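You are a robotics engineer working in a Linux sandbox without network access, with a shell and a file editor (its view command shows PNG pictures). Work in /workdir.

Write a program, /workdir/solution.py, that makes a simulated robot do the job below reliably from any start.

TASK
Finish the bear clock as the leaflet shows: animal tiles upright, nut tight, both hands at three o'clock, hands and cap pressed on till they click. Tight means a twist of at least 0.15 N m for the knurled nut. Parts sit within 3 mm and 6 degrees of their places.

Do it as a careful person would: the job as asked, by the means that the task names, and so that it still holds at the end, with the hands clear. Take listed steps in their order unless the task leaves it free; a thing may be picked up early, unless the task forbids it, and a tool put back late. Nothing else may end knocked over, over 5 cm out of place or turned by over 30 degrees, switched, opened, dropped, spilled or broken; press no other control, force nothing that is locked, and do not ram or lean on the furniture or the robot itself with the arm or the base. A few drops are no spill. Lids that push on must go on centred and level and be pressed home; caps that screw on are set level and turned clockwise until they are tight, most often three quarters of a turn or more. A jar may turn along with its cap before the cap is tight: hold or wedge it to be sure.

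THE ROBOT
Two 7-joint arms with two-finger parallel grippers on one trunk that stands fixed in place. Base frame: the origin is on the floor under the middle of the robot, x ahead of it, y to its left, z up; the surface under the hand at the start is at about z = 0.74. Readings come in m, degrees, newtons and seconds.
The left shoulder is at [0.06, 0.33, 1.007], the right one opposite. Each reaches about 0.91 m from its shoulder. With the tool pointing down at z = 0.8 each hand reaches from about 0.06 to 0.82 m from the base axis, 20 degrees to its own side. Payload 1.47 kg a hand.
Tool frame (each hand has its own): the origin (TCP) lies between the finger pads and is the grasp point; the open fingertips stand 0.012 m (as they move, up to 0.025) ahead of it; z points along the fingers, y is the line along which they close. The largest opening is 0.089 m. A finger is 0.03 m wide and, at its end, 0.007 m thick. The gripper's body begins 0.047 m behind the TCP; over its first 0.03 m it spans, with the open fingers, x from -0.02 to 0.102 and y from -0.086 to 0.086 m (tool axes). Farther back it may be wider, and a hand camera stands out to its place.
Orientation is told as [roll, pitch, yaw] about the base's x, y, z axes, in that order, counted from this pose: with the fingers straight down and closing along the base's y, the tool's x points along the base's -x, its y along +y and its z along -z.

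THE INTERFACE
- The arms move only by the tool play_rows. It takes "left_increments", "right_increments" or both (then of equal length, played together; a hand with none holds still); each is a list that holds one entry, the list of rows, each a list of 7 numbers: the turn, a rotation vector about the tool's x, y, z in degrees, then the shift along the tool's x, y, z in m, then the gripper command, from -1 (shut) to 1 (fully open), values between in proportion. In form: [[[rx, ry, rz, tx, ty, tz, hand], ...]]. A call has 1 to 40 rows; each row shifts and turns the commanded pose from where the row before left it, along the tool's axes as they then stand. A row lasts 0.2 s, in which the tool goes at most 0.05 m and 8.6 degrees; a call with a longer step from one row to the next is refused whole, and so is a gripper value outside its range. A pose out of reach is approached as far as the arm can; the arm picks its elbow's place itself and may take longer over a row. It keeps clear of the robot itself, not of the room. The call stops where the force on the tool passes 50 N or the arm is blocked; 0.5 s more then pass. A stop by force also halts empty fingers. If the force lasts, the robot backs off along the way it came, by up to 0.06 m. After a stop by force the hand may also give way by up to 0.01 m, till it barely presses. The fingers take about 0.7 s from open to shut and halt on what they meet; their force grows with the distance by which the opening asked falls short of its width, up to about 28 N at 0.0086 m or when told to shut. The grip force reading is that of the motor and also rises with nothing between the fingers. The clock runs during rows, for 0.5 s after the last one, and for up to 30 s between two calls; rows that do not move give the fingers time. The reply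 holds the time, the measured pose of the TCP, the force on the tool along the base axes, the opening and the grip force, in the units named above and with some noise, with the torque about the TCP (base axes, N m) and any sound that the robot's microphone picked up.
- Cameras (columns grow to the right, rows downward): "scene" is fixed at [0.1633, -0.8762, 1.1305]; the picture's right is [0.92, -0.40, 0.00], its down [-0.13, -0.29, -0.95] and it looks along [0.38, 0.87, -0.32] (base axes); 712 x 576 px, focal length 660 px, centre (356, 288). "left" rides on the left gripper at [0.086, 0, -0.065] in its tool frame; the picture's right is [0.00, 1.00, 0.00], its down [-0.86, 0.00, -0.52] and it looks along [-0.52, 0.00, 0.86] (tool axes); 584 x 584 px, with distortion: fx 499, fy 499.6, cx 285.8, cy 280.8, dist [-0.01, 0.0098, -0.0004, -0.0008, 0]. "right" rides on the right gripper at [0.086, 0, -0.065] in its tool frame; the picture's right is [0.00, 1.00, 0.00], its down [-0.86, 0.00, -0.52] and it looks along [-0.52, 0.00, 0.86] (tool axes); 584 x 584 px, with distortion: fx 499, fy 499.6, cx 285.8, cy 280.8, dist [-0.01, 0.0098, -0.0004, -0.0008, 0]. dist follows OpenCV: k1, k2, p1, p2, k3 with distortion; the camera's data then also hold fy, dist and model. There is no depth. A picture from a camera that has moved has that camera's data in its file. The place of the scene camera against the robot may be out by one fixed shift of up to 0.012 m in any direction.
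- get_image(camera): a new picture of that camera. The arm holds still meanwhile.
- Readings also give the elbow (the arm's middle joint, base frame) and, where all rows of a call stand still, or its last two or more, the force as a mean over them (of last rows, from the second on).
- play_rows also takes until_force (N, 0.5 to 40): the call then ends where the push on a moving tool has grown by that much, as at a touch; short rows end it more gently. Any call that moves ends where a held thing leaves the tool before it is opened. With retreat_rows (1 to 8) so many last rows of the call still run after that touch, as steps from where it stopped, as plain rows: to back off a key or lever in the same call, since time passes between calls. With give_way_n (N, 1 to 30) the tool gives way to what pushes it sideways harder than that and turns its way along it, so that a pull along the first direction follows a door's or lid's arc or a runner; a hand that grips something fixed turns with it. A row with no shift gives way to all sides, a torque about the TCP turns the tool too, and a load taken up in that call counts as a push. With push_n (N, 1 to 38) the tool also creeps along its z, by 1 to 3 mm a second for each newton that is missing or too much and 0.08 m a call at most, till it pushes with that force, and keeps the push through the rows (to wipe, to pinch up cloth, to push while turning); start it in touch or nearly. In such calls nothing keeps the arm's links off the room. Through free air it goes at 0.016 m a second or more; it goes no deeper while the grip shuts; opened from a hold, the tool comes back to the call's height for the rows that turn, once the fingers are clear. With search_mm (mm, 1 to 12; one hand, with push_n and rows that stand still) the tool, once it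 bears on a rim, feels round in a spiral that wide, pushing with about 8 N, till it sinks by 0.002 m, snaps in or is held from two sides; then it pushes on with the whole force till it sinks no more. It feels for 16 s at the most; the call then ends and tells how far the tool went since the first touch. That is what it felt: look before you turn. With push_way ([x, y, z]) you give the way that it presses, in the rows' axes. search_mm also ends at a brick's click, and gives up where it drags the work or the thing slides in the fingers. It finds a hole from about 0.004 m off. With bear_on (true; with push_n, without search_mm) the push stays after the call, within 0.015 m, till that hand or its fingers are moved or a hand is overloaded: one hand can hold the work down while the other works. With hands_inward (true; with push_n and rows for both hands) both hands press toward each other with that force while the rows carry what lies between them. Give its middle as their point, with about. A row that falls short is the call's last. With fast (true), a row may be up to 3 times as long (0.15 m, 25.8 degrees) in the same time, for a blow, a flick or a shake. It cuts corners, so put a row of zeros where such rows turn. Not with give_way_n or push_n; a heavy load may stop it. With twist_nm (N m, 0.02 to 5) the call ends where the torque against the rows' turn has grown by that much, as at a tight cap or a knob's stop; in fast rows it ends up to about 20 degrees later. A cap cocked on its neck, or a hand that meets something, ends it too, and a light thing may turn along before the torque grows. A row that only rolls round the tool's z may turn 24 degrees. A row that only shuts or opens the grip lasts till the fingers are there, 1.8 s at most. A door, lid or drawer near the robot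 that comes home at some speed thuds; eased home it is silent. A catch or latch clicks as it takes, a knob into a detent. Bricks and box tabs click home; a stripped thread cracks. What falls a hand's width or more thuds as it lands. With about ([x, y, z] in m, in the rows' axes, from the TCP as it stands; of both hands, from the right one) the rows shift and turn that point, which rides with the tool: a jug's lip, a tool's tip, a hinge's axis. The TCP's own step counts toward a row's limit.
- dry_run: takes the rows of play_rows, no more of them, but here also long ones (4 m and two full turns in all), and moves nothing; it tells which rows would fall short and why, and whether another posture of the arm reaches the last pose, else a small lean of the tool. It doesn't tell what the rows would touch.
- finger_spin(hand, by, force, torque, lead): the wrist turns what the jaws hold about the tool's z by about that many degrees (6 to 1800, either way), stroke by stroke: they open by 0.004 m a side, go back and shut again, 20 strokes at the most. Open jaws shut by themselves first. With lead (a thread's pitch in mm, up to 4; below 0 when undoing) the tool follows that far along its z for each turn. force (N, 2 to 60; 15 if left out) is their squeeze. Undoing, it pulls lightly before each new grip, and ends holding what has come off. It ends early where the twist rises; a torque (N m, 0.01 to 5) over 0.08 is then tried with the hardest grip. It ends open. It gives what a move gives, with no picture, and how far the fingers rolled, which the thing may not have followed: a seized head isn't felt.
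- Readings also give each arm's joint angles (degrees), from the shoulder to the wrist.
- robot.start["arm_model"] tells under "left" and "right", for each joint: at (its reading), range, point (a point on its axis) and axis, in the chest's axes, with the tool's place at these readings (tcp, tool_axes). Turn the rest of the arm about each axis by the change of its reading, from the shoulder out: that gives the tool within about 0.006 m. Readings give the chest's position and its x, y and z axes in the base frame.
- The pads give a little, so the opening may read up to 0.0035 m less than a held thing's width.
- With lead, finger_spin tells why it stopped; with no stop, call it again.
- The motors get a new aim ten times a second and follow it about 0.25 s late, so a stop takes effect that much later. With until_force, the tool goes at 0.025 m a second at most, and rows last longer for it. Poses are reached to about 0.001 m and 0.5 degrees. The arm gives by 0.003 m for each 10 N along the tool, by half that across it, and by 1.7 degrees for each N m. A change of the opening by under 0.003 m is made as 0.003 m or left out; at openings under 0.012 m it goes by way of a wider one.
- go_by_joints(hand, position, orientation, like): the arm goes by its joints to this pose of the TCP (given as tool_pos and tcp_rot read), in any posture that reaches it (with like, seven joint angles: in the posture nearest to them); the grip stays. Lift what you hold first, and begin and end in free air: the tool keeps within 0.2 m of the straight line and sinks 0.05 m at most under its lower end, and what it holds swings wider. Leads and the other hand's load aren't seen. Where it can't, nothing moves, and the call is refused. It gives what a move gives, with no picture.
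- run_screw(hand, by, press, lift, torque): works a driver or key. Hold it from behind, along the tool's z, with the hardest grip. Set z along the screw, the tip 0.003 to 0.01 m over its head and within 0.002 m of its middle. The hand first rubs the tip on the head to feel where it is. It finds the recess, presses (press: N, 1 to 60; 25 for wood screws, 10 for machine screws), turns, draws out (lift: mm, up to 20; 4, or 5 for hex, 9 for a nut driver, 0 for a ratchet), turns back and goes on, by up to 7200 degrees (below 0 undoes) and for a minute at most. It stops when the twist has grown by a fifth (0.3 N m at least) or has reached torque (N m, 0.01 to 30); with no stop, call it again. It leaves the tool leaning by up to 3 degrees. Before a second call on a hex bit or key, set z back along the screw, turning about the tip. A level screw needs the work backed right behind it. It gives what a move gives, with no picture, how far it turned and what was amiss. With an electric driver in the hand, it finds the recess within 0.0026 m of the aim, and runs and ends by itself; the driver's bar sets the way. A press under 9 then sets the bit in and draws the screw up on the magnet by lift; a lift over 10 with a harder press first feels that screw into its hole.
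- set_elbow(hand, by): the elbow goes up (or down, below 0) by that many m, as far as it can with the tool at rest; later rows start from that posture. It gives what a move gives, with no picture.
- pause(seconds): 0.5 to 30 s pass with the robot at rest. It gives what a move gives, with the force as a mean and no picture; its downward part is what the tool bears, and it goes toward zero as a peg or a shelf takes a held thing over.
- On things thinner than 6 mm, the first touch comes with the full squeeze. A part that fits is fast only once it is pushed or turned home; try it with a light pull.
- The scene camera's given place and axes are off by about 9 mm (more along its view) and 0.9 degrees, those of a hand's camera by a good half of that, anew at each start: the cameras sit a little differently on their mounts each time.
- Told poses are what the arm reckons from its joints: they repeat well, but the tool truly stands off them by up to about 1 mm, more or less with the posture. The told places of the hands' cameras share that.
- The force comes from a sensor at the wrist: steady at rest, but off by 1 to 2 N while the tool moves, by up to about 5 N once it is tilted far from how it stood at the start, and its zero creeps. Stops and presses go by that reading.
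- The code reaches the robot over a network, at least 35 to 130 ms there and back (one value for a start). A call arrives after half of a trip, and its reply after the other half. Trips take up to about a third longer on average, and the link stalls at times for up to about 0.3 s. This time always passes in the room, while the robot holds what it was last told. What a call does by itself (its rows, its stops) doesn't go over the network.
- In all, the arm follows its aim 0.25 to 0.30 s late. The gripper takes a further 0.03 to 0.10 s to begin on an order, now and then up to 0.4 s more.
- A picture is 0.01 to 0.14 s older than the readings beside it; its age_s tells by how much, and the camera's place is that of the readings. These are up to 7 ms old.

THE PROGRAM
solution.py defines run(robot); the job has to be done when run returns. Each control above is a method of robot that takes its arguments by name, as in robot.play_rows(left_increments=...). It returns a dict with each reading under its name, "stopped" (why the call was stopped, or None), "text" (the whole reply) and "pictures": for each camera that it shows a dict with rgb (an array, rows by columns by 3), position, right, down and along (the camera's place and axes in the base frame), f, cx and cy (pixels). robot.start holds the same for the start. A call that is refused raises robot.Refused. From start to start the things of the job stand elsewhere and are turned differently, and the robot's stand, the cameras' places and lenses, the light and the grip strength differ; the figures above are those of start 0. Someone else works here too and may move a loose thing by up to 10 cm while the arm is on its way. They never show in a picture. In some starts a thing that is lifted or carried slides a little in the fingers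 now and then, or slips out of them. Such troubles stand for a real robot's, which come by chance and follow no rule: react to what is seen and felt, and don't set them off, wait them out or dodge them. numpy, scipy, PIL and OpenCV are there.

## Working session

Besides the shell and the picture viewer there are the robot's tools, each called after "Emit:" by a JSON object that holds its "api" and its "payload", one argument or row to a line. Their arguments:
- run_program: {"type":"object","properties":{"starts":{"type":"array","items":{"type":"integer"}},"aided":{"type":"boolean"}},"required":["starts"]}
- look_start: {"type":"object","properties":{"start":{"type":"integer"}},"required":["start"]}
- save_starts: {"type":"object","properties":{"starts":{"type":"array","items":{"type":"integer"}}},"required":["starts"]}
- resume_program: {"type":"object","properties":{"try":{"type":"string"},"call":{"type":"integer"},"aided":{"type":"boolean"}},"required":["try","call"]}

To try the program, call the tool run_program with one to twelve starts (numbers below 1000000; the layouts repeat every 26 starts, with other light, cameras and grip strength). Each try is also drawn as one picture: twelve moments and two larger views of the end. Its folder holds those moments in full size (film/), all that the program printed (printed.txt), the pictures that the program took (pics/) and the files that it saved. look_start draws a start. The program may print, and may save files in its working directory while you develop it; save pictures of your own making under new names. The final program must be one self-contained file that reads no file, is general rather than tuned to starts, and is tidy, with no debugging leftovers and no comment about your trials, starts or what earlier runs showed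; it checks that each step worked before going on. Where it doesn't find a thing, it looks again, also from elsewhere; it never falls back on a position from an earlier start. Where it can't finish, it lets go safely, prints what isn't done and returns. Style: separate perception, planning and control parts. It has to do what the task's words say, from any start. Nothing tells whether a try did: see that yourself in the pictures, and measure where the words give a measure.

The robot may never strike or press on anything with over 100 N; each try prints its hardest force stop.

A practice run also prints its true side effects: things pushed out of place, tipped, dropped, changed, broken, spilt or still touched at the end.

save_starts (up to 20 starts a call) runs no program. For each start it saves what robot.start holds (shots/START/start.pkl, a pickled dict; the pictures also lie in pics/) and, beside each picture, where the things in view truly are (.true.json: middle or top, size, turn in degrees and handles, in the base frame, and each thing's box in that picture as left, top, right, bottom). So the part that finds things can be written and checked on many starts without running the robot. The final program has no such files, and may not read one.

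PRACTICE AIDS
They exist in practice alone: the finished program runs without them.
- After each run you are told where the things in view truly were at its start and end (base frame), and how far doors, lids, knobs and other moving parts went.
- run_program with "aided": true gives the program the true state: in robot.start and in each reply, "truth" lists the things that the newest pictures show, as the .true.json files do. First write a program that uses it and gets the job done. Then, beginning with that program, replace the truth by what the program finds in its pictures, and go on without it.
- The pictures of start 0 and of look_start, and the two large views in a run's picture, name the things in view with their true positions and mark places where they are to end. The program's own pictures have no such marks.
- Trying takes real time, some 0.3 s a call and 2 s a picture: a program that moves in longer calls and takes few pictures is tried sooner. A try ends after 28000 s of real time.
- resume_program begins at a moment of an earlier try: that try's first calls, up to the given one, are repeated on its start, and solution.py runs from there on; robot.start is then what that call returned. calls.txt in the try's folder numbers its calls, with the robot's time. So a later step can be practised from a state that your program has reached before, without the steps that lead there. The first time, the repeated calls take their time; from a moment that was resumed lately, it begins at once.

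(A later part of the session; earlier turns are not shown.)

View /workdir/out/a.png

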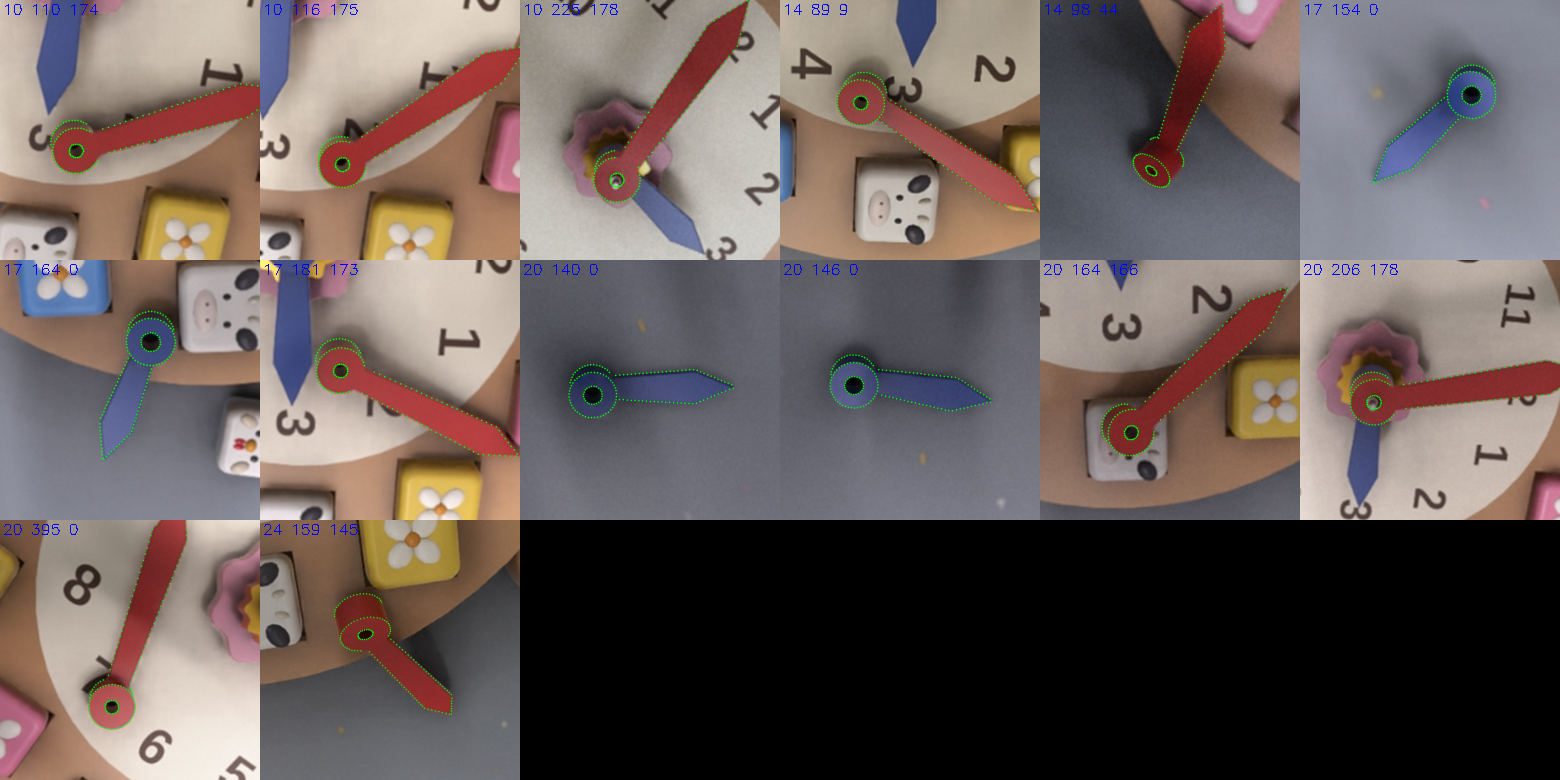

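```bash
cd /workdir && ls dev dev/src && wc -l dev/src/*.py && cat dev/src/00_head.py dev/src/10_models.py
```

```text
dev:
build.py
cam.py
common.py
e1.py
e2.py
e3.py
e4.py
e5.py
e6.py
ed.py
ends.py
final_1.py
final_2.py
final_3.py
final_4.py
final_5.py
h.py
hook.py
kin0.py
lastpics.py
leaf.py
lib0.py
lint.py
m.py
model0.py
mont.py
pv.py
show.py
src
src_bak1
src_bak10
src_bak11
src_bak12
src_bak2
src_bak3
src_bak4
src_bak5
src_bak6
src_bak7
src_bak8
src_bak9
stats.py
sumlog.py
t1.py
t10.py
t11.py
t12.py
t13.py
t14.py
t15.py
t16.py
t17.py
t18.py
t19.py
t2.py
t20.py
t21.py
t22.py
t23.py
t24.py
t25.py
t26.py
t27.py
t28.py
t29.py
t2b.py
t3.py
t30.py
t31.py
t32.py
t33.py
t34.py
t35.py
t36.py
t37.py
t38.py
t39.py
t4.py
t40.py
t41.py
t42.py
t43.py
t44.py
t45.py
t45b.py
t46.py
t47.py
t48.py
t49.py
t5.py
t50.py
t51.py
t52.py
t53.py
t54.py
t55.py
t56.py
t57.py
t58.py
t59.py
t6.py
t60.py
t61.py
t62.py
t63.py
t64.py
t65.py
t7.py
t8.py
t9.py
v.py
x1.py
x2.py
x3.py
x4.py
x5.py
x6.py
x7.py
x8.py
x9.py
x9r.py
xlog.py

dev/src:
00_head.py
10_models.py
20_perception.py
30_planning.py
40_control.py
50_task.py
   159 dev/src/00_head.py
   304 dev/src/10_models.py
   735 dev/src/20_perception.py
   373 dev/src/30_planning.py
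   138 dev/src/40_control.py
   354 dev/src/50_task.py
  2063 total
"""Assemble the bear clock as its leaflet shows.

Order of work: rosette, knurled nut, animal tiles, flower tiles, short hand, long hand, cap.
The hand cameras are calibrated on the clock's dial. Each part is looked at before it is grasped, in the fingers, and
in its place; after a trouble it is laid down or found again, and the step starts anew.

The file has five sections: geometry, models, perception, planning, and control.
Poses are 4x4 matrices in the base frame, lengths are in metres and angles in degrees.
"""
from collections import namedtuple
from contextlib import suppress
from dataclasses import dataclass, field, replace
from functools import lru_cache
from itertools import product, takewhile

import cv2
import numpy as np
from scipy.ndimage import gaussian_filter1d
from scipy.optimize import least_squares
from scipy.spatial.transform import Rotation

MM = 0.001


class Trouble(Exception):
    """A step did not work; the message says what was seen or felt."""


# ======================================================================================
# Geometry
# ======================================================================================

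def frame(position=(0, 0, 0), rotation=np.eye(3)):
    pose = np.eye(4)
    pose[:3, :3] = rotation
    pose[:3, 3] = position
    return pose


def turn(axis, degrees):
    return Rotation.from_euler(axis, degrees, degrees=True).as_matrix()


def flat_pose(x, y, z, yaw):
    return frame((x, y, z), turn("z", yaw))


def nudge(delta):
    """Pose from a shift and a rotation vector (radians)."""
    return frame(delta[:3], Rotation.from_rotvec(delta[3:]).as_matrix())


def inverse(pose):
    return frame(-pose[:3, :3].T @ pose[:3, 3], pose[:3, :3].T)


def apply(pose, points):
    return np.asarray(points) @ pose[:3, :3].T + pose[:3, 3]


def shifted(pose, x=0.0, y=0.0, z=0.0):
    return frame(pose[:3, 3] + (x, y, z), pose[:3, :3])


def yaw_of(pose):
    return float(np.degrees(np.arctan2(pose[1, 0], pose[0, 0])))


def lean_of(pose):
    return float(np.degrees(np.arccos(np.clip(pose[2, 2], -1, 1))))


def wrap(degrees, period=360.0):
    return (degrees + period / 2) % period - period / 2


def gap_between(a, b):
    """Distance of two poses seen from above."""
    return float(np.linalg.norm(a[:2, 3] - b[:2, 3]))


def angle_between(a, b):
    return float(np.degrees(Rotation.from_matrix(a[:3, :3].T @ b[:3, :3]).magnitude()))


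def between(a, b, share):
    way = Rotation.from_matrix(a[:3, :3].T @ b[:3, :3]).as_rotvec()
    return frame(a[:3, 3] + share * (b[:3, 3] - a[:3, 3]), a[:3, :3] @ Rotation.from_rotvec(share * way).as_matrix())


def paced(start, goal, stride=0.04, degrees=8.0):
    """One pose per row on the way to a goal, in even steps no longer than the stride and the angle."""
    count = 1 + int(max(np.linalg.norm(goal[:3, 3] - start[:3, 3]) / stride, angle_between(start, goal) / degrees))
    return [between(start, goal, (row + 1) / count) for row in range(count)]


def unit(vectors):
    return vectors / np.maximum(np.linalg.norm(vectors, axis=-1, keepdims=True), 1e-12)


def at_height(xy, z):
    xy = np.asarray(xy, float)
    return np.concatenate([xy, np.broadcast_to(z, xy.shape[:-1])[..., None]], -1)


def circle(radius, count):
    angles = np.linspace(0, 2 * np.pi, count, endpoint=False)
    return np.stack([np.cos(angles), np.sin(angles)], 1) * np.reshape(radius, (-1, 1))


def grid(xs, ys):
    return np.stack(np.meshgrid(xs, ys, indexing="ij"), -1)


def resample(polygon, count):
    """Evenly spaced points on a closed polygon, and the direction of travel at each."""
    steps = np.roll(polygon, -1, 0) - polygon
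    lengths = np.linalg.norm(steps, axis=1)
    ends = np.cumsum(lengths)
    along = (np.arange(count) + 0.5) * ends[-1] / count
    side = np.searchsorted(ends, along)
    share = 1 - (ends[side] - along) / lengths[side]
    return polygon[side] + steps[side] * share[:, None], unit(steps[side])


Box = namedtuple("Box", "pose low high corner", defaults=(0.0,))       # its upright edges are rounded by `corner`


def cylinder(pose, radius, bottom, top):
    return Box(pose, (-radius, -radius, bottom), (radius, radius, top), radius)


def distance_to(boxes, points):
    """Distance from each point to the nearest of the boxes; negative inside."""
    nearest = np.full(points.shape[:-1], np.inf)
    for box in boxes:
        low, high = np.array(box.low), np.array(box.high)
        beyond = np.abs(apply(inverse(box.pose), points) - (low + high) / 2) - (high - low) / 2
        x, y, z = beyond[..., 0] + box.corner, beyond[..., 1] + box.corner, beyond[..., 2]
        flat = np.hypot(np.maximum(x, 0), np.maximum(y, 0)) + np.minimum(np.maximum(x, y), 0) - box.corner
        solid = np.hypot(np.maximum(flat, 0), np.maximum(z, 0)) + np.minimum(np.maximum(flat, z), 0)
        nearest = np.minimum(nearest, solid)
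    return nearest


def hidden_by(boxes, eye, points):
    """Which points have one of the boxes between them and the eye."""
    hidden = np.zeros(points.shape[:-1], bool)
    for box in boxes:
        local = inverse(box.pose)
        start = apply(local, eye)
        way = apply(local, points) - start
        way[np.abs(way) < 1e-9] = 1e-9
        first, second = (np.array(box.low) - start) / way, (np.array(box.high) - start) / way
        enter, leave = np.minimum(first, second).max(-1), np.maximum(first, second).min(-1)
        hidden |= (enter < leave) & (enter < 1) & (leave > 0)
    return hidden


# ======================================================================================
# Models: the kit, its surroundings and the gripper
# ======================================================================================

TABLE_Z = 0.740

# The clock's frame lies in the middle of its top face, with x toward 12 o'clock.
CLOCK_HEIGHT = 0.030
CLOCK_RADIUS = 0.134
DIAL_RADIUS = 0.0799
DIAL_HEIGHT = 0.0004
POCKET_RING = 0.105
POCKET_HALF = 0.0153
POCKET_DEPTH = 0.005
SPINDLE_HEIGHT = 0.048
EARS = np.array([[0.108, 0.098], [0.108, -0.098]])
EAR_RADIUS = 0.025
NUMERALS = MM * np.array([                       # centres of the ink of 1 to 12
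    (54.81, -31.91), (31.64, -55.28), (-0.10, -64.40), (-32.12, -55.96), (-55.23, -31.67), (-64.16, 0.36),
    (-53.70, 31.97), (-32.06, 55.65), (0.25, 63.96), (31.88, 54.90), (55.00, 32.07), (63.71, -0.35)])

# The leaflet's frame lies under the middle of its lower edge, with x away from the robot.
LEAFLET_HALF_WIDTH = 0.210
LEAFLET_HEIGHT = 0.265
LEAFLET_SLOPE = 0.56                             # how far it leans back per unit of height

# The free part of the table around the clock, up to the walls and the neighbouring kit.
ROOM_AHEAD, ROOM_BEHIND, ROOM_LEFT, ROOM_RIGHT = 0.39, 0.39, 0.62, 0.57


def pocket_centre(hour):
    angle = np.radians(30 * hour)
    return POCKET_RING * np.array([np.cos(angle), -np.sin(angle)])


@dataclass(frozen=True)
class Kind:
    """A kind of part. Its frame lies in the middle of its foot; x is the picture's up or the hand's tip."""
    name: str
    shape: str
    colour: tuple
    width: float                                 # between the pads
    height: float
    symmetry: float                              # degrees after which it looks the same; 0 if round
    marks: tuple = ()                            # ellipses on a tile: x, y, half axes (mm), turn, colour
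    hole: float = 0.0                            # radius
    blade: float = 0.0                           # from a hand's hub to its tip

    @property
    def flats(self):
        """The first heading at which the pads lie flat on it, and the step to the next; a hand's hub has eight."""
        return {"tile": (0, 90), "rosette": (22.5, 45), "hand": (22.5, 45), "nut": (15, 30), "cap": (0, 15)}[self.shape]

    @property
    def clicks(self):
        return self.shape in ("hand", "cap")

    @property
    def radius(self):
        return self.width * {"tile": 0.65, "rosette": 0.55}.get(self.shape, 0.52)


def both_sides(x, y, along, across, angle, colour):
    return (x, y, along, across, angle, colour), (x, -y, along, across, -angle, colour)


WHITE, BLACK, RED, ORANGE, CREAM = (225, 222, 220), (48, 44, 52), (215, 45, 65), (215, 140, 45), (205, 195, 175)
MARK_HEIGHT = 0.0146
FLOWER = (*both_sides(4.2, 4.2, 4.3, 3.35, 45, WHITE), *both_sides(-4.2, 4.2, 4.3, 3.35, -45, WHITE),
          (0, 0, 2.4, 2.4, 0, ORANGE))
HEN_FACE = (*both_sides(8.4, 4.0, 3.7, 2.6, 25, RED), (9.2, 0, 4.1, 2.5, 0, RED),
            *both_sides(-1.0, 5.5, 1.65, 1.45, 0, BLACK), *both_sides(-8.0, 1.2, 2.2, 1.25, 0, RED),
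            *both_sides(-6.0, 10.0, 3.9, 2.6, -25, CREAM), (-3.5, 0, 2.4, 2.9, 0, ORANGE))
COW_FACE = (*both_sides(7.0, 10.0, 4.3, 3.2, 43, BLACK), *both_sides(9.5, 3.4, 2.3, 1.35, 15, CREAM),
            *both_sides(0.5, 4.6, 1.3, 1.1, 0, BLACK), (-6.5, 0, 4.0, 7.3, 0, (220, 195, 195)),
            *both_sides(-6.0, 2.65, 0.7, 0.65, 0, (110, 80, 80)))
PIGLET_FACE = (*both_sides(9.0, 9.0, 3.8, 3.3, 0, (228, 215, 222)), (9.0, 0, 1.65, 2.9, 0, (220, 125, 150)),
               *both_sides(1.0, 6.0, 1.3, 1.15, 0, BLACK), (-4.0, 0, 3.15, 4.3, 0, (205, 115, 140)),
               *both_sides(-4.5, 1.7, 1.0, 0.7, 0, (140, 65, 80)))
PANDA_FACE = (*both_sides(1.0, 8.5, 4.2, 3.15, -55, BLACK), (-2.5, 0, 1.3, 1.85, 0, BLACK),
              (8.5, 0, 1.5, 1.1, 0, BLACK), *both_sides(8.0, 3.0, 1.1, 1.1, 0, BLACK),
              *both_sides(1.0, 7.6, 0.8, 0.8, 0, WHITE))


def tile_kind(name, colour, marks):
    return Kind(name, "tile", colour, 0.029, 0.014, 90 if marks is FLOWER else 360, marks)


HEN = tile_kind("hen tile", WHITE, HEN_FACE)
COW = tile_kind("cow tile", WHITE, COW_FACE)
PIGLET = tile_kind("piglet tile", (222, 182, 202), PIGLET_FACE)
PANDA = tile_kind("panda tile", WHITE, PANDA_FACE)
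PINK = tile_kind("pink flower tile", (222, 125, 162), FLOWER)
YELLOW = tile_kind("yellow flower tile", (212, 180, 65), FLOWER)
BLUE = tile_kind("blue flower tile", (80, 135, 205), FLOWER)
GREEN = tile_kind("green flower tile", (88, 165, 108), FLOWER)
ROSETTE = Kind("rosette", "rosette", (225, 152, 178), 0.040, 0.009, 45, hole=0.0047)
NUT = Kind("knurled nut", "nut", (135, 100, 30), 0.024, 0.012, 30, hole=0.0043)
SHORT_HAND = Kind("short hand", "hand", (45, 65, 135), 0.016, 0.010, 360, hole=0.0032, blade=0.050)
LONG_HAND = Kind("long hand", "hand", (170, 45, 48), 0.016, 0.010, 360, hole=0.0024, blade=0.074)
CAP = Kind("cap", "cap", (200, 165, 45), 0.014, 0.013, 0)
NUT_BOSS = 0.0087                                # radius of the collar under the knurl
CAP_BORE = 0.0016                                # radius of the hole in its foot
TILES = (HEN, COW, PIGLET, PANDA, PINK, YELLOW, BLUE, GREEN)
FITTINGS = (ROSETTE, LONG_HAND, SHORT_HAND, NUT, CAP)

Step = namedtuple("Step", "kind seat")           # the seat is the part's pose in the clock's frame


def in_pocket(kind, hour):
    return Step(kind, flat_pose(*pocket_centre(hour), -POCKET_DEPTH, 0))


def on_spindle(kind, height, yaw=0):
    return Step(kind, flat_pose(0, 0, height, yaw))


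LEAFLET_STEPS = (
    on_spindle(ROSETTE, 0.0), on_spindle(NUT, 0.009),
    in_pocket(PANDA, 9), in_pocket(COW, 3), in_pocket(HEN, 12), in_pocket(PIGLET, 6),
    in_pocket(PINK, 1), in_pocket(YELLOW, 2), in_pocket(BLUE, 4), in_pocket(GREEN, 5),
    in_pocket(PINK, 7), in_pocket(YELLOW, 8), in_pocket(BLUE, 10), in_pocket(GREEN, 11),
    on_spindle(SHORT_HAND, 0.022, -90), on_spindle(LONG_HAND, 0.0325), on_spindle(CAP, 0.043))

# Contours are points with tangents that run anticlockwise round the thing, as the eye sees it.
Contour = namedtuple("Contour", "points tangents")


def joined(*contours):
    return Contour(np.concatenate([c.points for c in contours]), np.concatenate([c.tangents for c in contours]))


def selected(contour, keep):
    return Contour(contour.points[keep], contour.tangents[keep])


def flat_contour(polygon, z, count):
    points, tangents = resample(polygon, count)
    return Contour(at_height(points, z), at_height(tangents, 0))


def prism_contours(polygon, bottom, top, count, eye):
    """The outline of an upright prism, and the near rim of its top."""
    rim = flat_contour(polygon, top, count)
    facing = np.cross(rim.tangents, eye - rim.points)[:, 2] < 0
    return Contour(at_height(rim.points[:, :2], np.where(facing, bottom, top)), rim.tangents), selected(rim, facing)


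def convex_outline(cloud, count, eye):
    rays = unit(cloud - eye)
    along = unit(rays.mean(0))
    across = unit(np.cross(along, (0.31, 0.83, 0.46)))
    picture = np.stack([rays @ across, rays @ np.cross(across, along)], 1) / (rays @ along)[:, None]
    return Contour(*resample(cloud[cv2.convexHull(picture.astype(np.float32), returnPoints=False)[:, 0]], count))


def tile_cloud(half=0.0145, corner=0.0048, edge=0.0038, bottom=0.001, top=0.015):
    """Points on a tile's skin: rounded at its upright corners and round its top."""
    around = circle(1, 32) @ turn("z", 360 / 64)[:2, :2]
    rings = [at_height(np.sign(around) * (half - corner) + around * corner, bottom)]
    for angle in np.radians(np.linspace(0, 90, 6)):
        ring = np.sign(around) * (half - corner) + around * (corner - edge * (1 - np.cos(angle)))
        rings.append(at_height(ring, top - edge * (1 - np.sin(angle))))
    return np.concatenate(rings)


TILE_CLOUD = tile_cloud()
CAP_CLOUD = MM * np.concatenate([at_height(circle(r, 36), z) for r, z in
                                 ((7, 0), *((r, 13.3 - 3.8 * (r / 7) ** 2) for r in (7, 6, 5, 4, 3, 2, 1)))])


def body_of(kind):
    """Outline from above, bottom and top of the rosette, the nut's knurl or a hand's hub."""
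    angles = np.linspace(0, 2 * np.pi, 192, endpoint=False)
    if kind is ROSETTE:
        return circle(0.0189 + 0.0029 * np.cos(4 * angles) ** 2, 192), 0.0005, kind.height
    if kind is NUT:
        return circle(0.0113 + 0.0016 * np.cos(6 * angles) ** 2, 192), 0.0032, kind.height
    return circle(kind.width / 2, 192), 0.0, kind.height


def cloud_of(kind):
    """Points on the skin of a part's body."""
    if kind.shape in ("tile", "cap"):
        return CAP_CLOUD if kind is CAP else TILE_CLOUD
    outline, bottom, top = body_of(kind)
    foot = circle(NUT_BOSS, 48) if kind is NUT else outline
    return np.concatenate([at_height(foot, 0), at_height(outline, bottom), at_height(outline, top)])


def blade_of(kind):
    """Outline from above, bottom and top of a hand's blade."""
    shoulder = kind.blade - 0.014
    outline = np.array([(0.0075, -0.00405), (shoulder, -0.006), (kind.blade, 0), (shoulder, 0.006), (0.0075, 0.00405)])
    return outline, 0.0 if kind is SHORT_HAND else 0.0015, 0.0021


def mark_outline(mark):
    x, y, along, across, angle, _ = mark
    return MM * ((circle(1, 24) * (along, across)) @ turn("z", angle)[:2, :2].T + (x, y))


def covered_by_mark(points, mark):
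    x, y, along, across, angle, _ = mark
    local = (points[:, :2] / MM - (x, y)) @ turn("z", angle)[:2, :2]
    return np.hypot(local[:, 0] / (along + 0.5), local[:, 1] / (across + 0.5)) < 1


@lru_cache(None)
def face_contour(marks):
    """The free edges of the larger marks on a tile."""
    marks = [mark for mark in marks if min(mark[2:4]) > 1.0]
    contours = []
    for mark in marks:
        contour = flat_contour(mark_outline(mark), MARK_HEIGHT, int(4 + 2 * (mark[2] + mark[3])))
        for other in marks:
            if other is not mark:
                contour = selected(contour, ~covered_by_mark(contour.points, other))
        contours.append(contour)
    return joined(*contours)


def unhidden(contour, eye, *drums):
    """The stretches of a contour that no drum (radius, bottom, top) round the z axis hides from the eye."""
    rays = contour.points[:, None] + unit(eye - contour.points)[:, None] * np.arange(MM, 0.025, MM)[:, None]
    return selected(contour, distance_to([cylinder(frame(), *drum) for drum in drums], rays).min(1) > 0)


def fallen_nut_contour(eye):
    knurl, bottom, top = body_of(NUT)
    rims = [flat_contour(knurl, z, 96) for z in (bottom, top)] + [flat_contour(circle(NUT_BOSS, 48), 0, 60)]
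    rims += [flat_contour(circle(NUT.hole, 32), z, 24) for z in (0, top)]
    return unhidden(joined(*rims), eye, (0.011, bottom, top), (NUT_BOSS, 0, top))


def upturned(kind):
    """The pose of a part that stands on its head, in the frame that it would have standing on its foot."""
    return frame((0, 0, kind.height), turn("x", 180))


def upturned_hand_contours(kind, eye):
    over, (shape, bottom, top) = upturned(kind), blade_of(kind)
    hub = prism_contours(*body_of(kind), 48, apply(over, eye))
    hub, rim = (selected(edge, (edge.points[:, 0] < 0) | (np.abs(edge.points[:, 1]) > 0.005)) for edge in hub)
    blade, _ = prism_contours(shape, kind.height - top, kind.height - bottom, 70, apply(over, eye))
    blade = selected(blade, blade.points[:, 0] > kind.width / 2 + MM)
    hole = flat_contour(circle(kind.hole, 32), kind.height, 24)
    return [Contour(apply(over, edge.points), edge.tangents @ over[:3, :3])
            for edge in (joined(hub, blade), joined(rim, hole))]


def part_contours(kind, eye):
    """A part's outline and the edges inside it, for an eye given in the part's frame."""
    if kind is CAP and eye[2] < -0.7 * np.linalg.norm(eye):
        return convex_outline(CAP_CLOUD, 72, eye), flat_contour(circle(CAP_BORE, 32), 0, 12)
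    if kind.shape in ("tile", "cap"):
        outline = convex_outline(cloud_of(kind), 72, eye)
        return outline, face_contour(kind.marks) if kind.marks else selected(outline, slice(0))
    if kind is NUT and eye[2] - kind.height < 0.2 * np.linalg.norm(eye):
        return convex_outline(cloud_of(kind), 24, eye), fallen_nut_contour(eye)
    if kind.blade and eye[2] < 0:
        return upturned_hand_contours(kind, eye)
    outline, rim = prism_contours(*body_of(kind), 48 if kind.blade else 96, eye)
    hole = flat_contour(circle(kind.hole, 32), kind.height, 24)
    if kind.blade:
        blade, _ = prism_contours(*blade_of(kind), 70, eye)
        root = (outline.points[:, 0] > 0) & (np.abs(outline.points[:, 1]) < 0.005) & (outline.points[:, 2] < MM)
        outline = joined(selected(outline, ~root), unhidden(blade, eye, (kind.width / 2 + MM, 0.002, kind.height)))
    return outline, joined(rim, hole)


def part_boxes(kind, pose, margin=0.0015):
    half = (kind.width / 2 if kind.shape == "tile" else kind.radius) + margin
    boxes = [Box(pose, (-half, -half, 0), (half, half, kind.height + margin), 0.004 if kind.shape == "tile" else half)]
    if kind.blade:
        boxes.append(Box(pose, (0, -0.006 - margin, 0), (kind.blade + margin, 0.006 + margin, 0.002 + margin)))
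    return boxes


FOREARM_RADIUS = 0.125                           # with the housings of the elbow and the wrist
WRIST = np.array([0, 0, -0.25])                  # in the tool's frame
FULL_OPENING = 0.089
PAD_HALF_WIDTH = 0.015
FINGER_SECTIONS = (                              # half width, thickness, and from where to where behind the tip
    (0.015, 0.007, 0, 0.042), (0.010, 0.014, 0.008, 0.045), (0.014, 0.045, 0.040, 0.08))
CAMERA_PLACE = np.array([0.086, 0, -0.065])
CAMERA_VIEW = np.array([-0.517, 0, 0.856])


def fingertip_reach(opening):
    """How far the fingertips stand ahead of the TCP."""
    return float(np.interp(opening, (0, 0.018, 0.029, 0.036, 0.0446, 0.067, 0.089),
                           (0.0245, 0.025, 0.0248, 0.0244, 0.0236, 0.0193, 0.0122)))


def finger_boxes(tool, opening, margin=0.0012):
    tip, inner = fingertip_reach(opening), opening / 2 - margin
    boxes = []
    for half, thick, front, back in FINGER_SECTIONS:
        for near, far in ((inner, inner + thick + 2 * margin), (-inner - thick - 2 * margin, -inner)):
            boxes.append(Box(tool, (-half - margin, near, tip - back), (half + margin, far, tip - front + margin)))
    return boxes
```

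```bash
cd /workdir && cat dev/src/30_planning.py
```

```text
# ======================================================================================
# Planning
# ======================================================================================

# ---- The arm's reach and bulk ---------------------------------------------------------

class Kinematics:
    """One arm's chain. Postures are planned with the third joint at zero, which keeps the elbow up."""

    def __init__(self, model, chest):
        self.zero = np.radians(model["at"])
        self.points = apply(chest, model["point"])
        self.axes = unit(np.array(model["axis"], float) @ chest[:3, :3].T)
        self.tool = chest @ frame(model["tcp"], Rotation.from_matrix(np.array(model["tool_axes"]).T).as_matrix())
        self.shoulder = self.points[1]

    def forward(self, postures):
        """Tool poses, joint places and joint axes for rows of joint angles."""
        angles = np.radians(postures) - self.zero
        moved = np.tile(np.eye(4), (len(angles), 1, 1))
        points, axes = [], []
        for point, axis, angle in zip(self.points, self.axes, angles.T):
            points.append(moved[:, :3, :3] @ point + moved[:, :3, 3])
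            axes.append(moved[:, :3, :3] @ axis)
            moved[:, :3, :3] = moved[:, :3, :3] @ Rotation.from_rotvec(np.outer(angle, axis)).as_matrix()
            moved[:, :3, 3] = points[-1] - moved[:, :3, :3] @ point
        return moved @ self.tool, np.stack(points, 1), np.stack(axes, 1)

    def inverse(self, poses):
        """Joint angles for tool poses, and which of the poses they reach."""
        wrist = poses[:, :3, 3] + poses[:, :3, :3] @ WRIST - self.shoulder
        postures = np.tile([0.0, 20, 0, 100, 0, 75, 0], (len(poses), 1))
        postures[:, 0] = np.degrees(np.arctan2(wrist[:, 1], wrist[:, 0])) * np.sign(self.axes[0, 2])
        tools, _, axes = self.forward(postures)
        rest = tools[:, :3, :3].transpose(0, 2, 1) @ poses[:, :3, :3]
        roll = np.degrees(np.arctan2(rest[:, 1, 0] - rest[:, 0, 1], rest[:, 0, 0] + rest[:, 1, 1]))
        postures[:, 6] = roll * np.sum(axes[:, 6] * tools[:, :3, 2], 1)
        free = [0, 1, 3, 4, 5, 6]
        for _ in range(20):
            tools, points, axes = self.forward(postures)
            twist = Rotation.from_matrix(poses[:, :3, :3] @ tools[:, :3, :3].transpose(0, 2, 1)).as_rotvec()
            error = np.concatenate([poses[:, :3, 3] - tools[:, :3, 3], 0.3 * twist], 1)
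            slopes = np.concatenate([np.cross(axes, tools[:, None, :3, 3] - points), 0.3 * axes], 2)[:, free]
            damped = slopes @ slopes.transpose(0, 2, 1) + 1e-4 * np.eye(6)
            step = np.linalg.solve(damped, slopes @ error[..., None])[..., 0]
            postures[:, free] += np.degrees(step) / np.maximum(1, 2 * np.abs(step).max(1, keepdims=True))
            postures[:, 3] = np.maximum(postures[:, 3], 25)
        return wrap(postures), np.linalg.norm(error, axis=1) < 0.0005

    def strain(self, poses):
        """Postures for tool poses, and a cost that grows toward a straight elbow or wrist and the roll's ends."""
        postures, reached = self.inverse(poses)
        elbow, swivel, wrist, roll = postures[:, 3], np.abs(postures[:, 4]), postures[:, 5], np.abs(postures[:, 6])
        excess = np.stack([(55 - elbow) / 23, (elbow - 150) / 20, (swivel - 60) / 50, (30 - wrist) / 18,
                           (wrist - 140) / 20, (roll - 110) / 45], 1).clip(0)
        return postures, np.where(reached & (excess.max(1) < 1), (excess ** 2).sum(1), np.inf)

    def clearance(self, postures, opening, obstacles, load=()):
        """The least gap between the obstacles and the arm, its gripper and what that holds."""
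        tools, joints, _ = self.forward(postures)
        forearm = joints[:, 3:4] + (joints[:, 5:6] - joints[:, 3:4]) * np.linspace(0, 1, 5)[:, None]
        forearm_gap = distance_to(obstacles, forearm).min(1) - FOREARM_RADIUS
        return np.minimum(gripper_clearance(tools, opening, obstacles, load), forearm_gap)


def gripper_clearance(tools, opening, obstacles, load=()):
    balls = np.array([*gripper_balls(opening), *((*point, 0) for point in load)])
    centres = np.einsum("nij,kj->nki", tools[:, :3, :3], balls[:, :3]) + tools[:, None, :3, 3]
    return (distance_to(obstacles, centres) - balls[:, 3]).min(1)


def load_points(kind, held):
    """Points, in the tool's frame, that stand for a held part."""
    points = []
    for box in part_boxes(kind, np.eye(4), 0):
        points += product(*(np.linspace(a, b, 2 + int((b - a) / 0.015)) for a, b in zip(box.low, box.high)))
    return apply(held, points)


def gripper_balls(opening):
    """Balls (x, y, z, radius) that enclose the gripper: tightly at the fingertips, amply farther back."""
    tip, inner = fingertip_reach(opening), opening / 2
    finger = [(x, inner + y, tip - back, 0) for x in np.linspace(-PAD_HALF_WIDTH, PAD_HALF_WIDTH, 5)
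              for y, back in ((0, 0), (0.007, 0), (0.007, 0.008))]
    finger += [(x, inner + 0.005, tip - back, 0.009) for x in (-0.008, 0.008) for back in (0.016, 0.028)]
    finger += [(x, inner + 0.012, -0.023, 0.014) for x in (-0.007, 0.007)]
    finger += [(0, inner + 0.024, -0.050, 0.028), (0, 0.030, -0.080, 0.034)]
    body = [(0, 0, -0.115, 0.052), (0, 0, -0.165, 0.055), (0, 0, -0.225, 0.060), (0.092, 0, -0.081, 0.031),
            (0.060, 0, -0.110, 0.025), (-0.045, 0, -0.088, 0.027), (-0.045, 0, -0.112, 0.027)]
    return [*finger, *((x, -y, z, radius) for x, y, z, radius in finger), *body]


def rest_pose(side):
    """Where an arm waits; side is 1 for the left one and -1 for the right."""
    return tool_pose((0.32, 0.34 * side, TABLE_Z + 0.29), 0, 0)


def rest_space(side):
    return Box(rest_pose(side) @ frame(rotation=turn("x", 180)), (-0.4, -0.09, -0.04), (0.13, 0.09, 0.5), 0.05)


def tool_pose(position, heading, tilt):
    """Fingers down with the camera toward `heading`; a positive tilt leans the fingers toward the camera."""
    return frame(position, turn("z", heading) @ turn("y", -tilt) @ np.diag([1.0, -1.0, -1.0]))


def untilted(tool):
    return tool_pose(tool[:3, 3], np.degrees(np.arctan2(tool[0, 1], -tool[1, 1])), 0)


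# ---- Routes ---------------------------------------------------------------------------

def plan_route(chain, start, goal, opening, obstacles, load=()):
    """Postures that lead from the tool pose start to goal, as low as the obstacles allow, or None."""
    ends, reached = chain.inverse(np.array([start, goal]))
    if not reached[1]:
        return None
    margin = min(0.018, chain.clearance(ends, opening, obstacles, load).min() - 0.002)
    levels = TABLE_Z + np.array([0.0, 0.10, 0.13, 0.17, 0.22, 0.32])
    for tilt, pull, level in product((1.0, 0.4), (0.0, 0.10, 0.20), levels):
        rise, fall = (shifted(between(untilted(end), end, tilt), z=max(0, level - end[2, 3])) for end in (start, goal))
        detour = [shifted(rise, -pull), shifted(fall, -pull)] if pull else []
        for corners in ([rise, *detour], [*detour, fall], [rise, *detour, fall]):
            postures, reached = chain.inverse(np.array([*corners, goal]))
            path = [ends[0]]
            for posture in postures:
                if np.abs(posture - path[-1]).max() > 0.01:
                    path.append(posture)
            steps = [np.linspace(a, b, 2 + int(np.abs(b - a).max() / 1.5)) for a, b in zip(path, path[1:])]
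            swept = np.concatenate([ends, *steps])
            if reached.all() and chain.clearance(swept, opening, obstacles, load).min() >= margin:
                return path[1:]
    return None


def plan_carry(chain, start, goal, opening, obstacles, load):
    """Tool poses, one per row, that carry a load slowly and low along a straight line, or None."""
    ends, _ = chain.inverse(np.array([start, goal]))
    count = 2 + int(max(gap_between(start, goal) / 0.02, np.abs(ends[1] - ends[0]).max() / 6))
    poses = chain.forward(np.linspace(*ends, count))[0]
    poses[:, :2, 3] = np.linspace(start[:2, 3], goal[:2, 3], count)
    levels = min(start[2, 3], goal[2, 3]) + np.arange(0, 0.15, 0.004)
    gaps = []
    for level in levels:
        poses[:, 2, 3] = level
        gaps.append(gripper_clearance(poses, opening, obstacles, load))
    tight = np.array(gaps) < np.minimum(0.012, gaps[-1] - 0.002)
    lowest = np.where(tight, levels[:, None] + 0.004, levels[0]).max(0)
    apart = np.abs(np.arange(count)[:, None] - np.arange(count))
    poses[:, 2, 3] = (lowest - 0.012 * np.maximum(apart - 1, 0)).max(1)
    postures, strain = chain.strain(poses)
    if not np.isfinite(strain).all() or chain.clearance(postures, opening, obstacles, load).min() < 0.004:
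        return None
    first = shifted(start, z=max(0, poses[0, 2, 3] - start[2, 3]))
    last = shifted(goal, z=max(0, poses[-1, 2, 3] - goal[2, 3]))
    corners = [start, first, first, *poses[1:-1], last, last, goal, goal]
    return [pose for a, b in zip(corners, corners[1:]) for pose in paced(a, b, 0.025, 8.4)]


def plan_viewpoint(chain, obstacles, target, distance, heading, tilt):
    """A tool pose near the wished heading and tilt whose camera looks at the target, or None.

    The heading counts from the direction in which the arm reaches out.
    """
    outward = np.degrees(np.arctan2(*(np.asarray(target) - chain.shoulder)[1::-1]))
    poses, costs = [], []
    for more_heading in range(-60, 61, 15):
        for more_tilt in range(-30, 21, 10):
            pose = tool_pose((0, 0, 0), outward + heading + more_heading, tilt + more_tilt)
            poses.append(shifted(pose, *(target - apply(pose, CAMERA_PLACE + distance * CAMERA_VIEW))))
            costs.append((more_heading / 30) ** 2 + (more_tilt / 15) ** 2)
    postures, strain = chain.strain(np.array(poses))
    costs = np.where(chain.clearance(postures, FULL_OPENING, obstacles) > 0.025, costs + 2 * strain, np.inf)
    return poses[int(costs.argmin())] if np.isfinite(costs.min()) else None


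# ---- Grasps ---------------------------------------------------------------------------

HOVER = 0.045                                    # height over a grasp from which the camera checks it
JAW_PLAY = 0.011                                 # how much wider than a part the fingers open
GRIP_HEIGHT = {                                  # of the fingertips over a part's foot
    "tile": 0.0058, "rosette": 0.0025, "nut": 0.003, "hand": 0.0038, "cap": 0.003}
ANY_TILT = (0, 10, 20, 27, 33, 38, 42, 46, 52, -10, -20)

# The arm takes the part with the tool at `grasp` in the part's frame, and carries it to the pose `target`.
Transfer = namedtuple("Transfer", "arm part grasp target cost")


def cheapest(plans):
    return min(filter(None, plans), key=lambda plan: plan.cost, default=None)


def grasp_pose(kind, heading, tilt, tip_height, along_pad):
    """The tool with the lowest corners of its pads tip_height over the origin's level, which lies under along_pad."""
    pose = tool_pose((0, 0, 0), heading, tilt)
    tip = fingertip_reach(kind.width)
    middle = apply(pose, (along_pad, 0, tip))
    lowest = apply(pose, (-PAD_HALF_WIDTH * np.sign(tilt), 0, tip))
    return shifted(pose, -middle[0], -middle[1], tip_height - lowest[2])


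def grasp_choices(kind, tilts, tip_height, skews=(0,)):
    """Grasps on an upright part, and a cost for each. With no skew the pads lie flat on it."""
    grasps, costs = [], []
    for heading, skew, tilt in product(np.arange(kind.flats[0], 360, kind.flats[1]), skews, tilts):
        grasps.append(grasp_pose(kind, heading + skew, tilt, tip_height, -0.9 * PAD_HALF_WIDTH * np.tanh(tilt / 20)))
        blade_hidden = (1 - np.cos(np.radians(heading))) / 4 + abs(np.sin(np.radians(heading))) if kind.blade else 0
        costs.append((tilt / (35 if tilt > 0 else 15)) ** 2 + abs(skew) / 10 + blade_hidden)
    return np.array(grasps), np.array(costs)


def centred_between_pads(kind, held, opening):
    """A part's pose in the tool once the closing pads have centred it and, if they got that far, squared it."""
    if kind.shape in ("tile", "rosette", "hand") and -0.004 < opening - kind.width < 0.0015:
        across = np.degrees(np.arctan2(held[1, 1], held[1, 0]))
        held = held @ flat_pose(0, 0, 0, wrap(across - kind.flats[0], kind.flats[1]))
    return shifted(held, y=-apply(held, (0, 0, kind.height / 2))[1])


def pad_gaps(kind, grasp):
    """How far apart the pads are when they have closed on a part, and when they are open for the grasp."""
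    if abs(grasp[2, 1]) > 0.7:
        return kind.height, kind.height + JAW_PLAY
    across = np.abs(grasp[:2, 1]).sum() if kind.shape == "tile" else 1.0
    return kind.width, kind.width * (0.3 + 0.7 * across) + JAW_PLAY


def rate_poses(chain, poses, opening, obstacles):
    """The cost of lowering the tool to each pose, with the roll it takes; infinite where that cannot be done."""
    _, first, repeats = np.unique(np.round(poses.reshape(len(poses), -1), 5) + 0.0, axis=0,
                                  return_index=True, return_inverse=True)
    poses = poses[first]
    postures, costs = chain.strain(poses)
    fit = np.flatnonzero(np.isfinite(costs))
    if len(fit):
        above, strain = chain.strain(np.array([shifted(pose, z=HOVER + 0.015) for pose in poses[fit]]))
        gaps = [chain.clearance(postures[fit] + share * (above - postures[fit]), opening, obstacles)
                for share in (0, 0.15, 0.5, 1)]
        cramped = np.clip(1 - gaps[1] / 0.009, 0, 1)
        costs[fit] += np.where(np.min(gaps, 0) > 0.0004, 0.3 * strain + 3 * cramped ** 2, np.inf)
    return costs[repeats.ravel()], postures[repeats.ravel(), 6]


def plan_transfer(arms, scene, part, targets, grasps, awkward):
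    """The cheapest way for one arm to carry a part to one of the target poses by one of the grasps, or None."""
    plans, tools = [], part.pose @ grasps
    closed, opening = max(pad_gaps(part.kind, grasp) for grasp in grasps)
    for arm in arms:
        obstacles = [*scene.obstacles(apart_from=part), arm.keep_out]
        pick, pick_roll = rate_poses(arm.chain, tools, opening, obstacles)
        pick[gripper_clearance(tools, closed, obstacles) < 0.001] = np.inf               # the pads would catch more
        for tried in scene.tried:
            pick += [2 * (gap_between(tried, tool) < 0.01 and angle_between(tried, tool) < 25) for tool in tools]
        usable = np.flatnonzero(np.isfinite(pick))
        if not len(usable) or not targets:
            continue
        places = (np.array(targets)[:, None] @ grasps[usable]).reshape(-1, 4, 4)
        place, place_roll = (values.reshape(len(targets), -1)
                             for values in rate_poses(arm.chain, places, opening, obstacles))
        costs = (pick + awkward)[usable] + place + np.abs(place_roll - pick_roll[usable]) / 600
        target, grasp = np.unravel_index(costs.argmin(), costs.shape)
        cost, grasp = costs.min() + 3 * gap_between(part.pose, targets[target]), grasps[usable[grasp]]
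        if np.isfinite(cost):
            way_there = plan_route(arm.chain, arm.rest, shifted(part.pose @ grasp, z=HOVER), opening, obstacles)
            plans.append(Transfer(arm, part, grasp, targets[target], cost if way_there else cost + 5))
    return cheapest(plans)


def plan_seating(arms, scene, part, step):
    """A transfer straight to the part's seat. What is screwed or pressed on needs an upright tool."""
    kind = step.kind
    targets = [scene.clock @ step.seat @ flat_pose(0, 0, 0, yaw) for yaw in np.arange(0, 360, kind.symmetry or 15)]
    tilts = ANY_TILT if kind.shape in ("tile", "rosette") else (0,)
    return plan_transfer(arms, scene, part, targets, *grasp_choices(kind, tilts, GRIP_HEIGHT[kind.shape]))


def free_spot(scene, kind, near, apart_from=None):
    """The place on the bare table, near a wished one, that has room for a part and the fingers round it."""
    x, y = scene.middle
    spots = grid(np.arange(x - ROOM_BEHIND + 0.07, x + 0.1, 0.01), np.arange(y - 0.35, y + 0.35, 0.01))
    spots = at_height(spots, TABLE_Z).reshape(-1, 3)
    room = distance_to(scene.obstacles(apart_from)[1:], spots + (0, 0, MM))
    wanted = max(0.055, kind.blade + 0.015)
    return spots[np.argmin(np.linalg.norm(spots[:, :2] - near, axis=1) + 20 * np.maximum(wanted - room, 0))]


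def plan_staging(arms, scene, part, step):
    """A transfer to a place on the table from which the part can be seated, or None."""
    kind, plans = part.kind, []
    spot = free_spot(scene, kind, (scene.clock[0, 3] - 0.22, 0), part)
    others = replace(scene, loose=[other for other in scene.loose if other is not part])
    tip_height = min(GRIP_HEIGHT[kind.shape], 0.0038) if lies_on_table(part.pose) else GRIP_HEIGHT[kind.shape] + 0.001
    square, skewed = (grasp_choices(kind, ANY_TILT, tip_height, skews) for skews in ((0,), range(-36, 37, 6)))
    for yaw in np.arange(0, kind.symmetry or 1, 45):
        staged = part._replace(pose=flat_pose(*spot, yaw))
        second = plan_seating(arms, others, staged, step)
        targets = [staged.pose @ flat_pose(0, 0, 0, more) for more in np.arange(0, 360, kind.symmetry or 15)]
        first = second and (plan_transfer(arms, scene, part, targets, *square)
                            or plan_transfer(arms, scene, part, targets, *skewed))
        if first:
            plans.append(first._replace(cost=first.cost + second.cost))
    return cheapest(plans)


def footing(scene, part):
    """The frame in which a fallen part lies: on the surface under it, with x toward its top or along a flat."""
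    spot, on_side = middle_of(part)[:2], lean_of(part.pose) < 135
    level = max(apply(part.pose, cloud_of(part.kind))[:, 2].min(), scene.surface_at(spot))
    heading = np.degrees(np.arctan2(*part.pose[1::-1, 2])) if on_side else yaw_of(part.pose) + part.kind.flats[0]
    return flat_pose(*spot, level, heading), on_side


def leaves_elbow_room(scene, tool):
    """Whether the wrist keeps well off the walls. With the tool laid far over, the arm swings its elbow out."""
    return distance_to(scene.walls(), apply(tool, [WRIST]))[0] > FOREARM_RADIUS + 0.09


def plan_righting(arms, scene, part):
    """A transfer that tips a fallen part so far that it topples from face to side, or from its side onto its foot."""
    kind, (under, on_side) = part.kind, footing(scene, part)
    headings, along_pad = ((0,), -0.009) if on_side else (range(0, 360, kind.flats[1]), 0.0)
    for first, last in ((0, 56), (-10, 48), (10, 61), (20, 61)) if on_side else ((-17, 61),):
        plans = []
        for arm, heading in product(arms, headings):
            places = [free_spot(scene, kind, (ahead, 0.7 * arm.rest[1, 3]), part) for ahead in (0.52, 0.62, 0.72)]
            grasp = inverse(part.pose) @ under @ grasp_pose(kind, heading, first, 0.0015, along_pad)
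            release = shifted(grasp_pose(kind, 0, last, 0.0015, along_pad), 0.02)        # it topples toward the wrist
            tools = [flat_pose(*place, outward) @ release for place, outward in product(places, range(-90, 91, 15))]
            targets = [tool @ inverse(grasp) for tool in tools if leaves_elbow_room(scene, tool)]
            targets = [max(target, resting(kind, target, TABLE_Z), key=lambda pose: pose[2, 3]) for target in targets]
            plans.append(plan_transfer([arm], scene, part, targets, grasp[None], 0))
        if any(plans):
            return cheapest(plans)
    return None


def plan_clearing(arms, scene, part):
    """A transfer that brings a fallen part, as it lies, to a place on the table where it can be righted, or None."""
    kind, (under, on_side) = part.kind, footing(scene, part)
    others = replace(scene, loose=[other for other in scene.loose if other is not part])
    places = [free_spot(scene, kind, (0.5, 0.7 * arm.rest[1, 3]), part) for arm in arms]
    lie = inverse(under) @ part.pose
    targets = [flat_pose(*place, yaw) @ lie for place, yaw in product(places, range(-90, 91, 30))]
    targets = [target for target in targets if plan_righting(arms, others, part._replace(pose=target))]
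    tip_heights = (0.0015, middle_of(part)[2] - under[2, 3] - 0.003)
    for headings in ((0, 180), (90, 270)) if on_side else (range(0, 360, kind.flats[1]),):   # by its sides, or its ends
        ways = np.array(list(product(headings, ANY_TILT, tip_heights, (-0.009, 0, 0.009))))
        grasps = np.array([inverse(part.pose) @ under @ grasp_pose(kind, *way) for way in ways])
        plan = plan_transfer(arms, scene, part, targets, grasps, (ways[:, 1] / 35) ** 2 + 30 * np.abs(ways[:, 3]))
        if plan:
            return plan
    return None


def plan_step(arms, scene, step):
    """The next transfer for a step, and whether it ends in the seat; (None, False) if there is none."""
    parts = [part for part in scene.loose if part.kind is step.kind]
    for part in parts:
        if has_fallen_over(part.pose):
            return plan_righting(arms, scene, part) or plan_clearing(arms, scene, part), False
    direct = cheapest(plan_seating(arms, scene, part, step) for part in parts)
    if direct and scene.is_threaded(step.kind, direct.part.pose):
        return direct, True
    if direct and lean_of(direct.part.pose) > 4:
        direct = None
    if direct and direct.cost < 3.5:
        return direct, True
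    staging = cheapest(plan_staging(arms, scene, part, step) for part in parts)
    if direct and (staging is None or direct.cost < staging.cost + 1):
        return direct, True
    return staging, False
```

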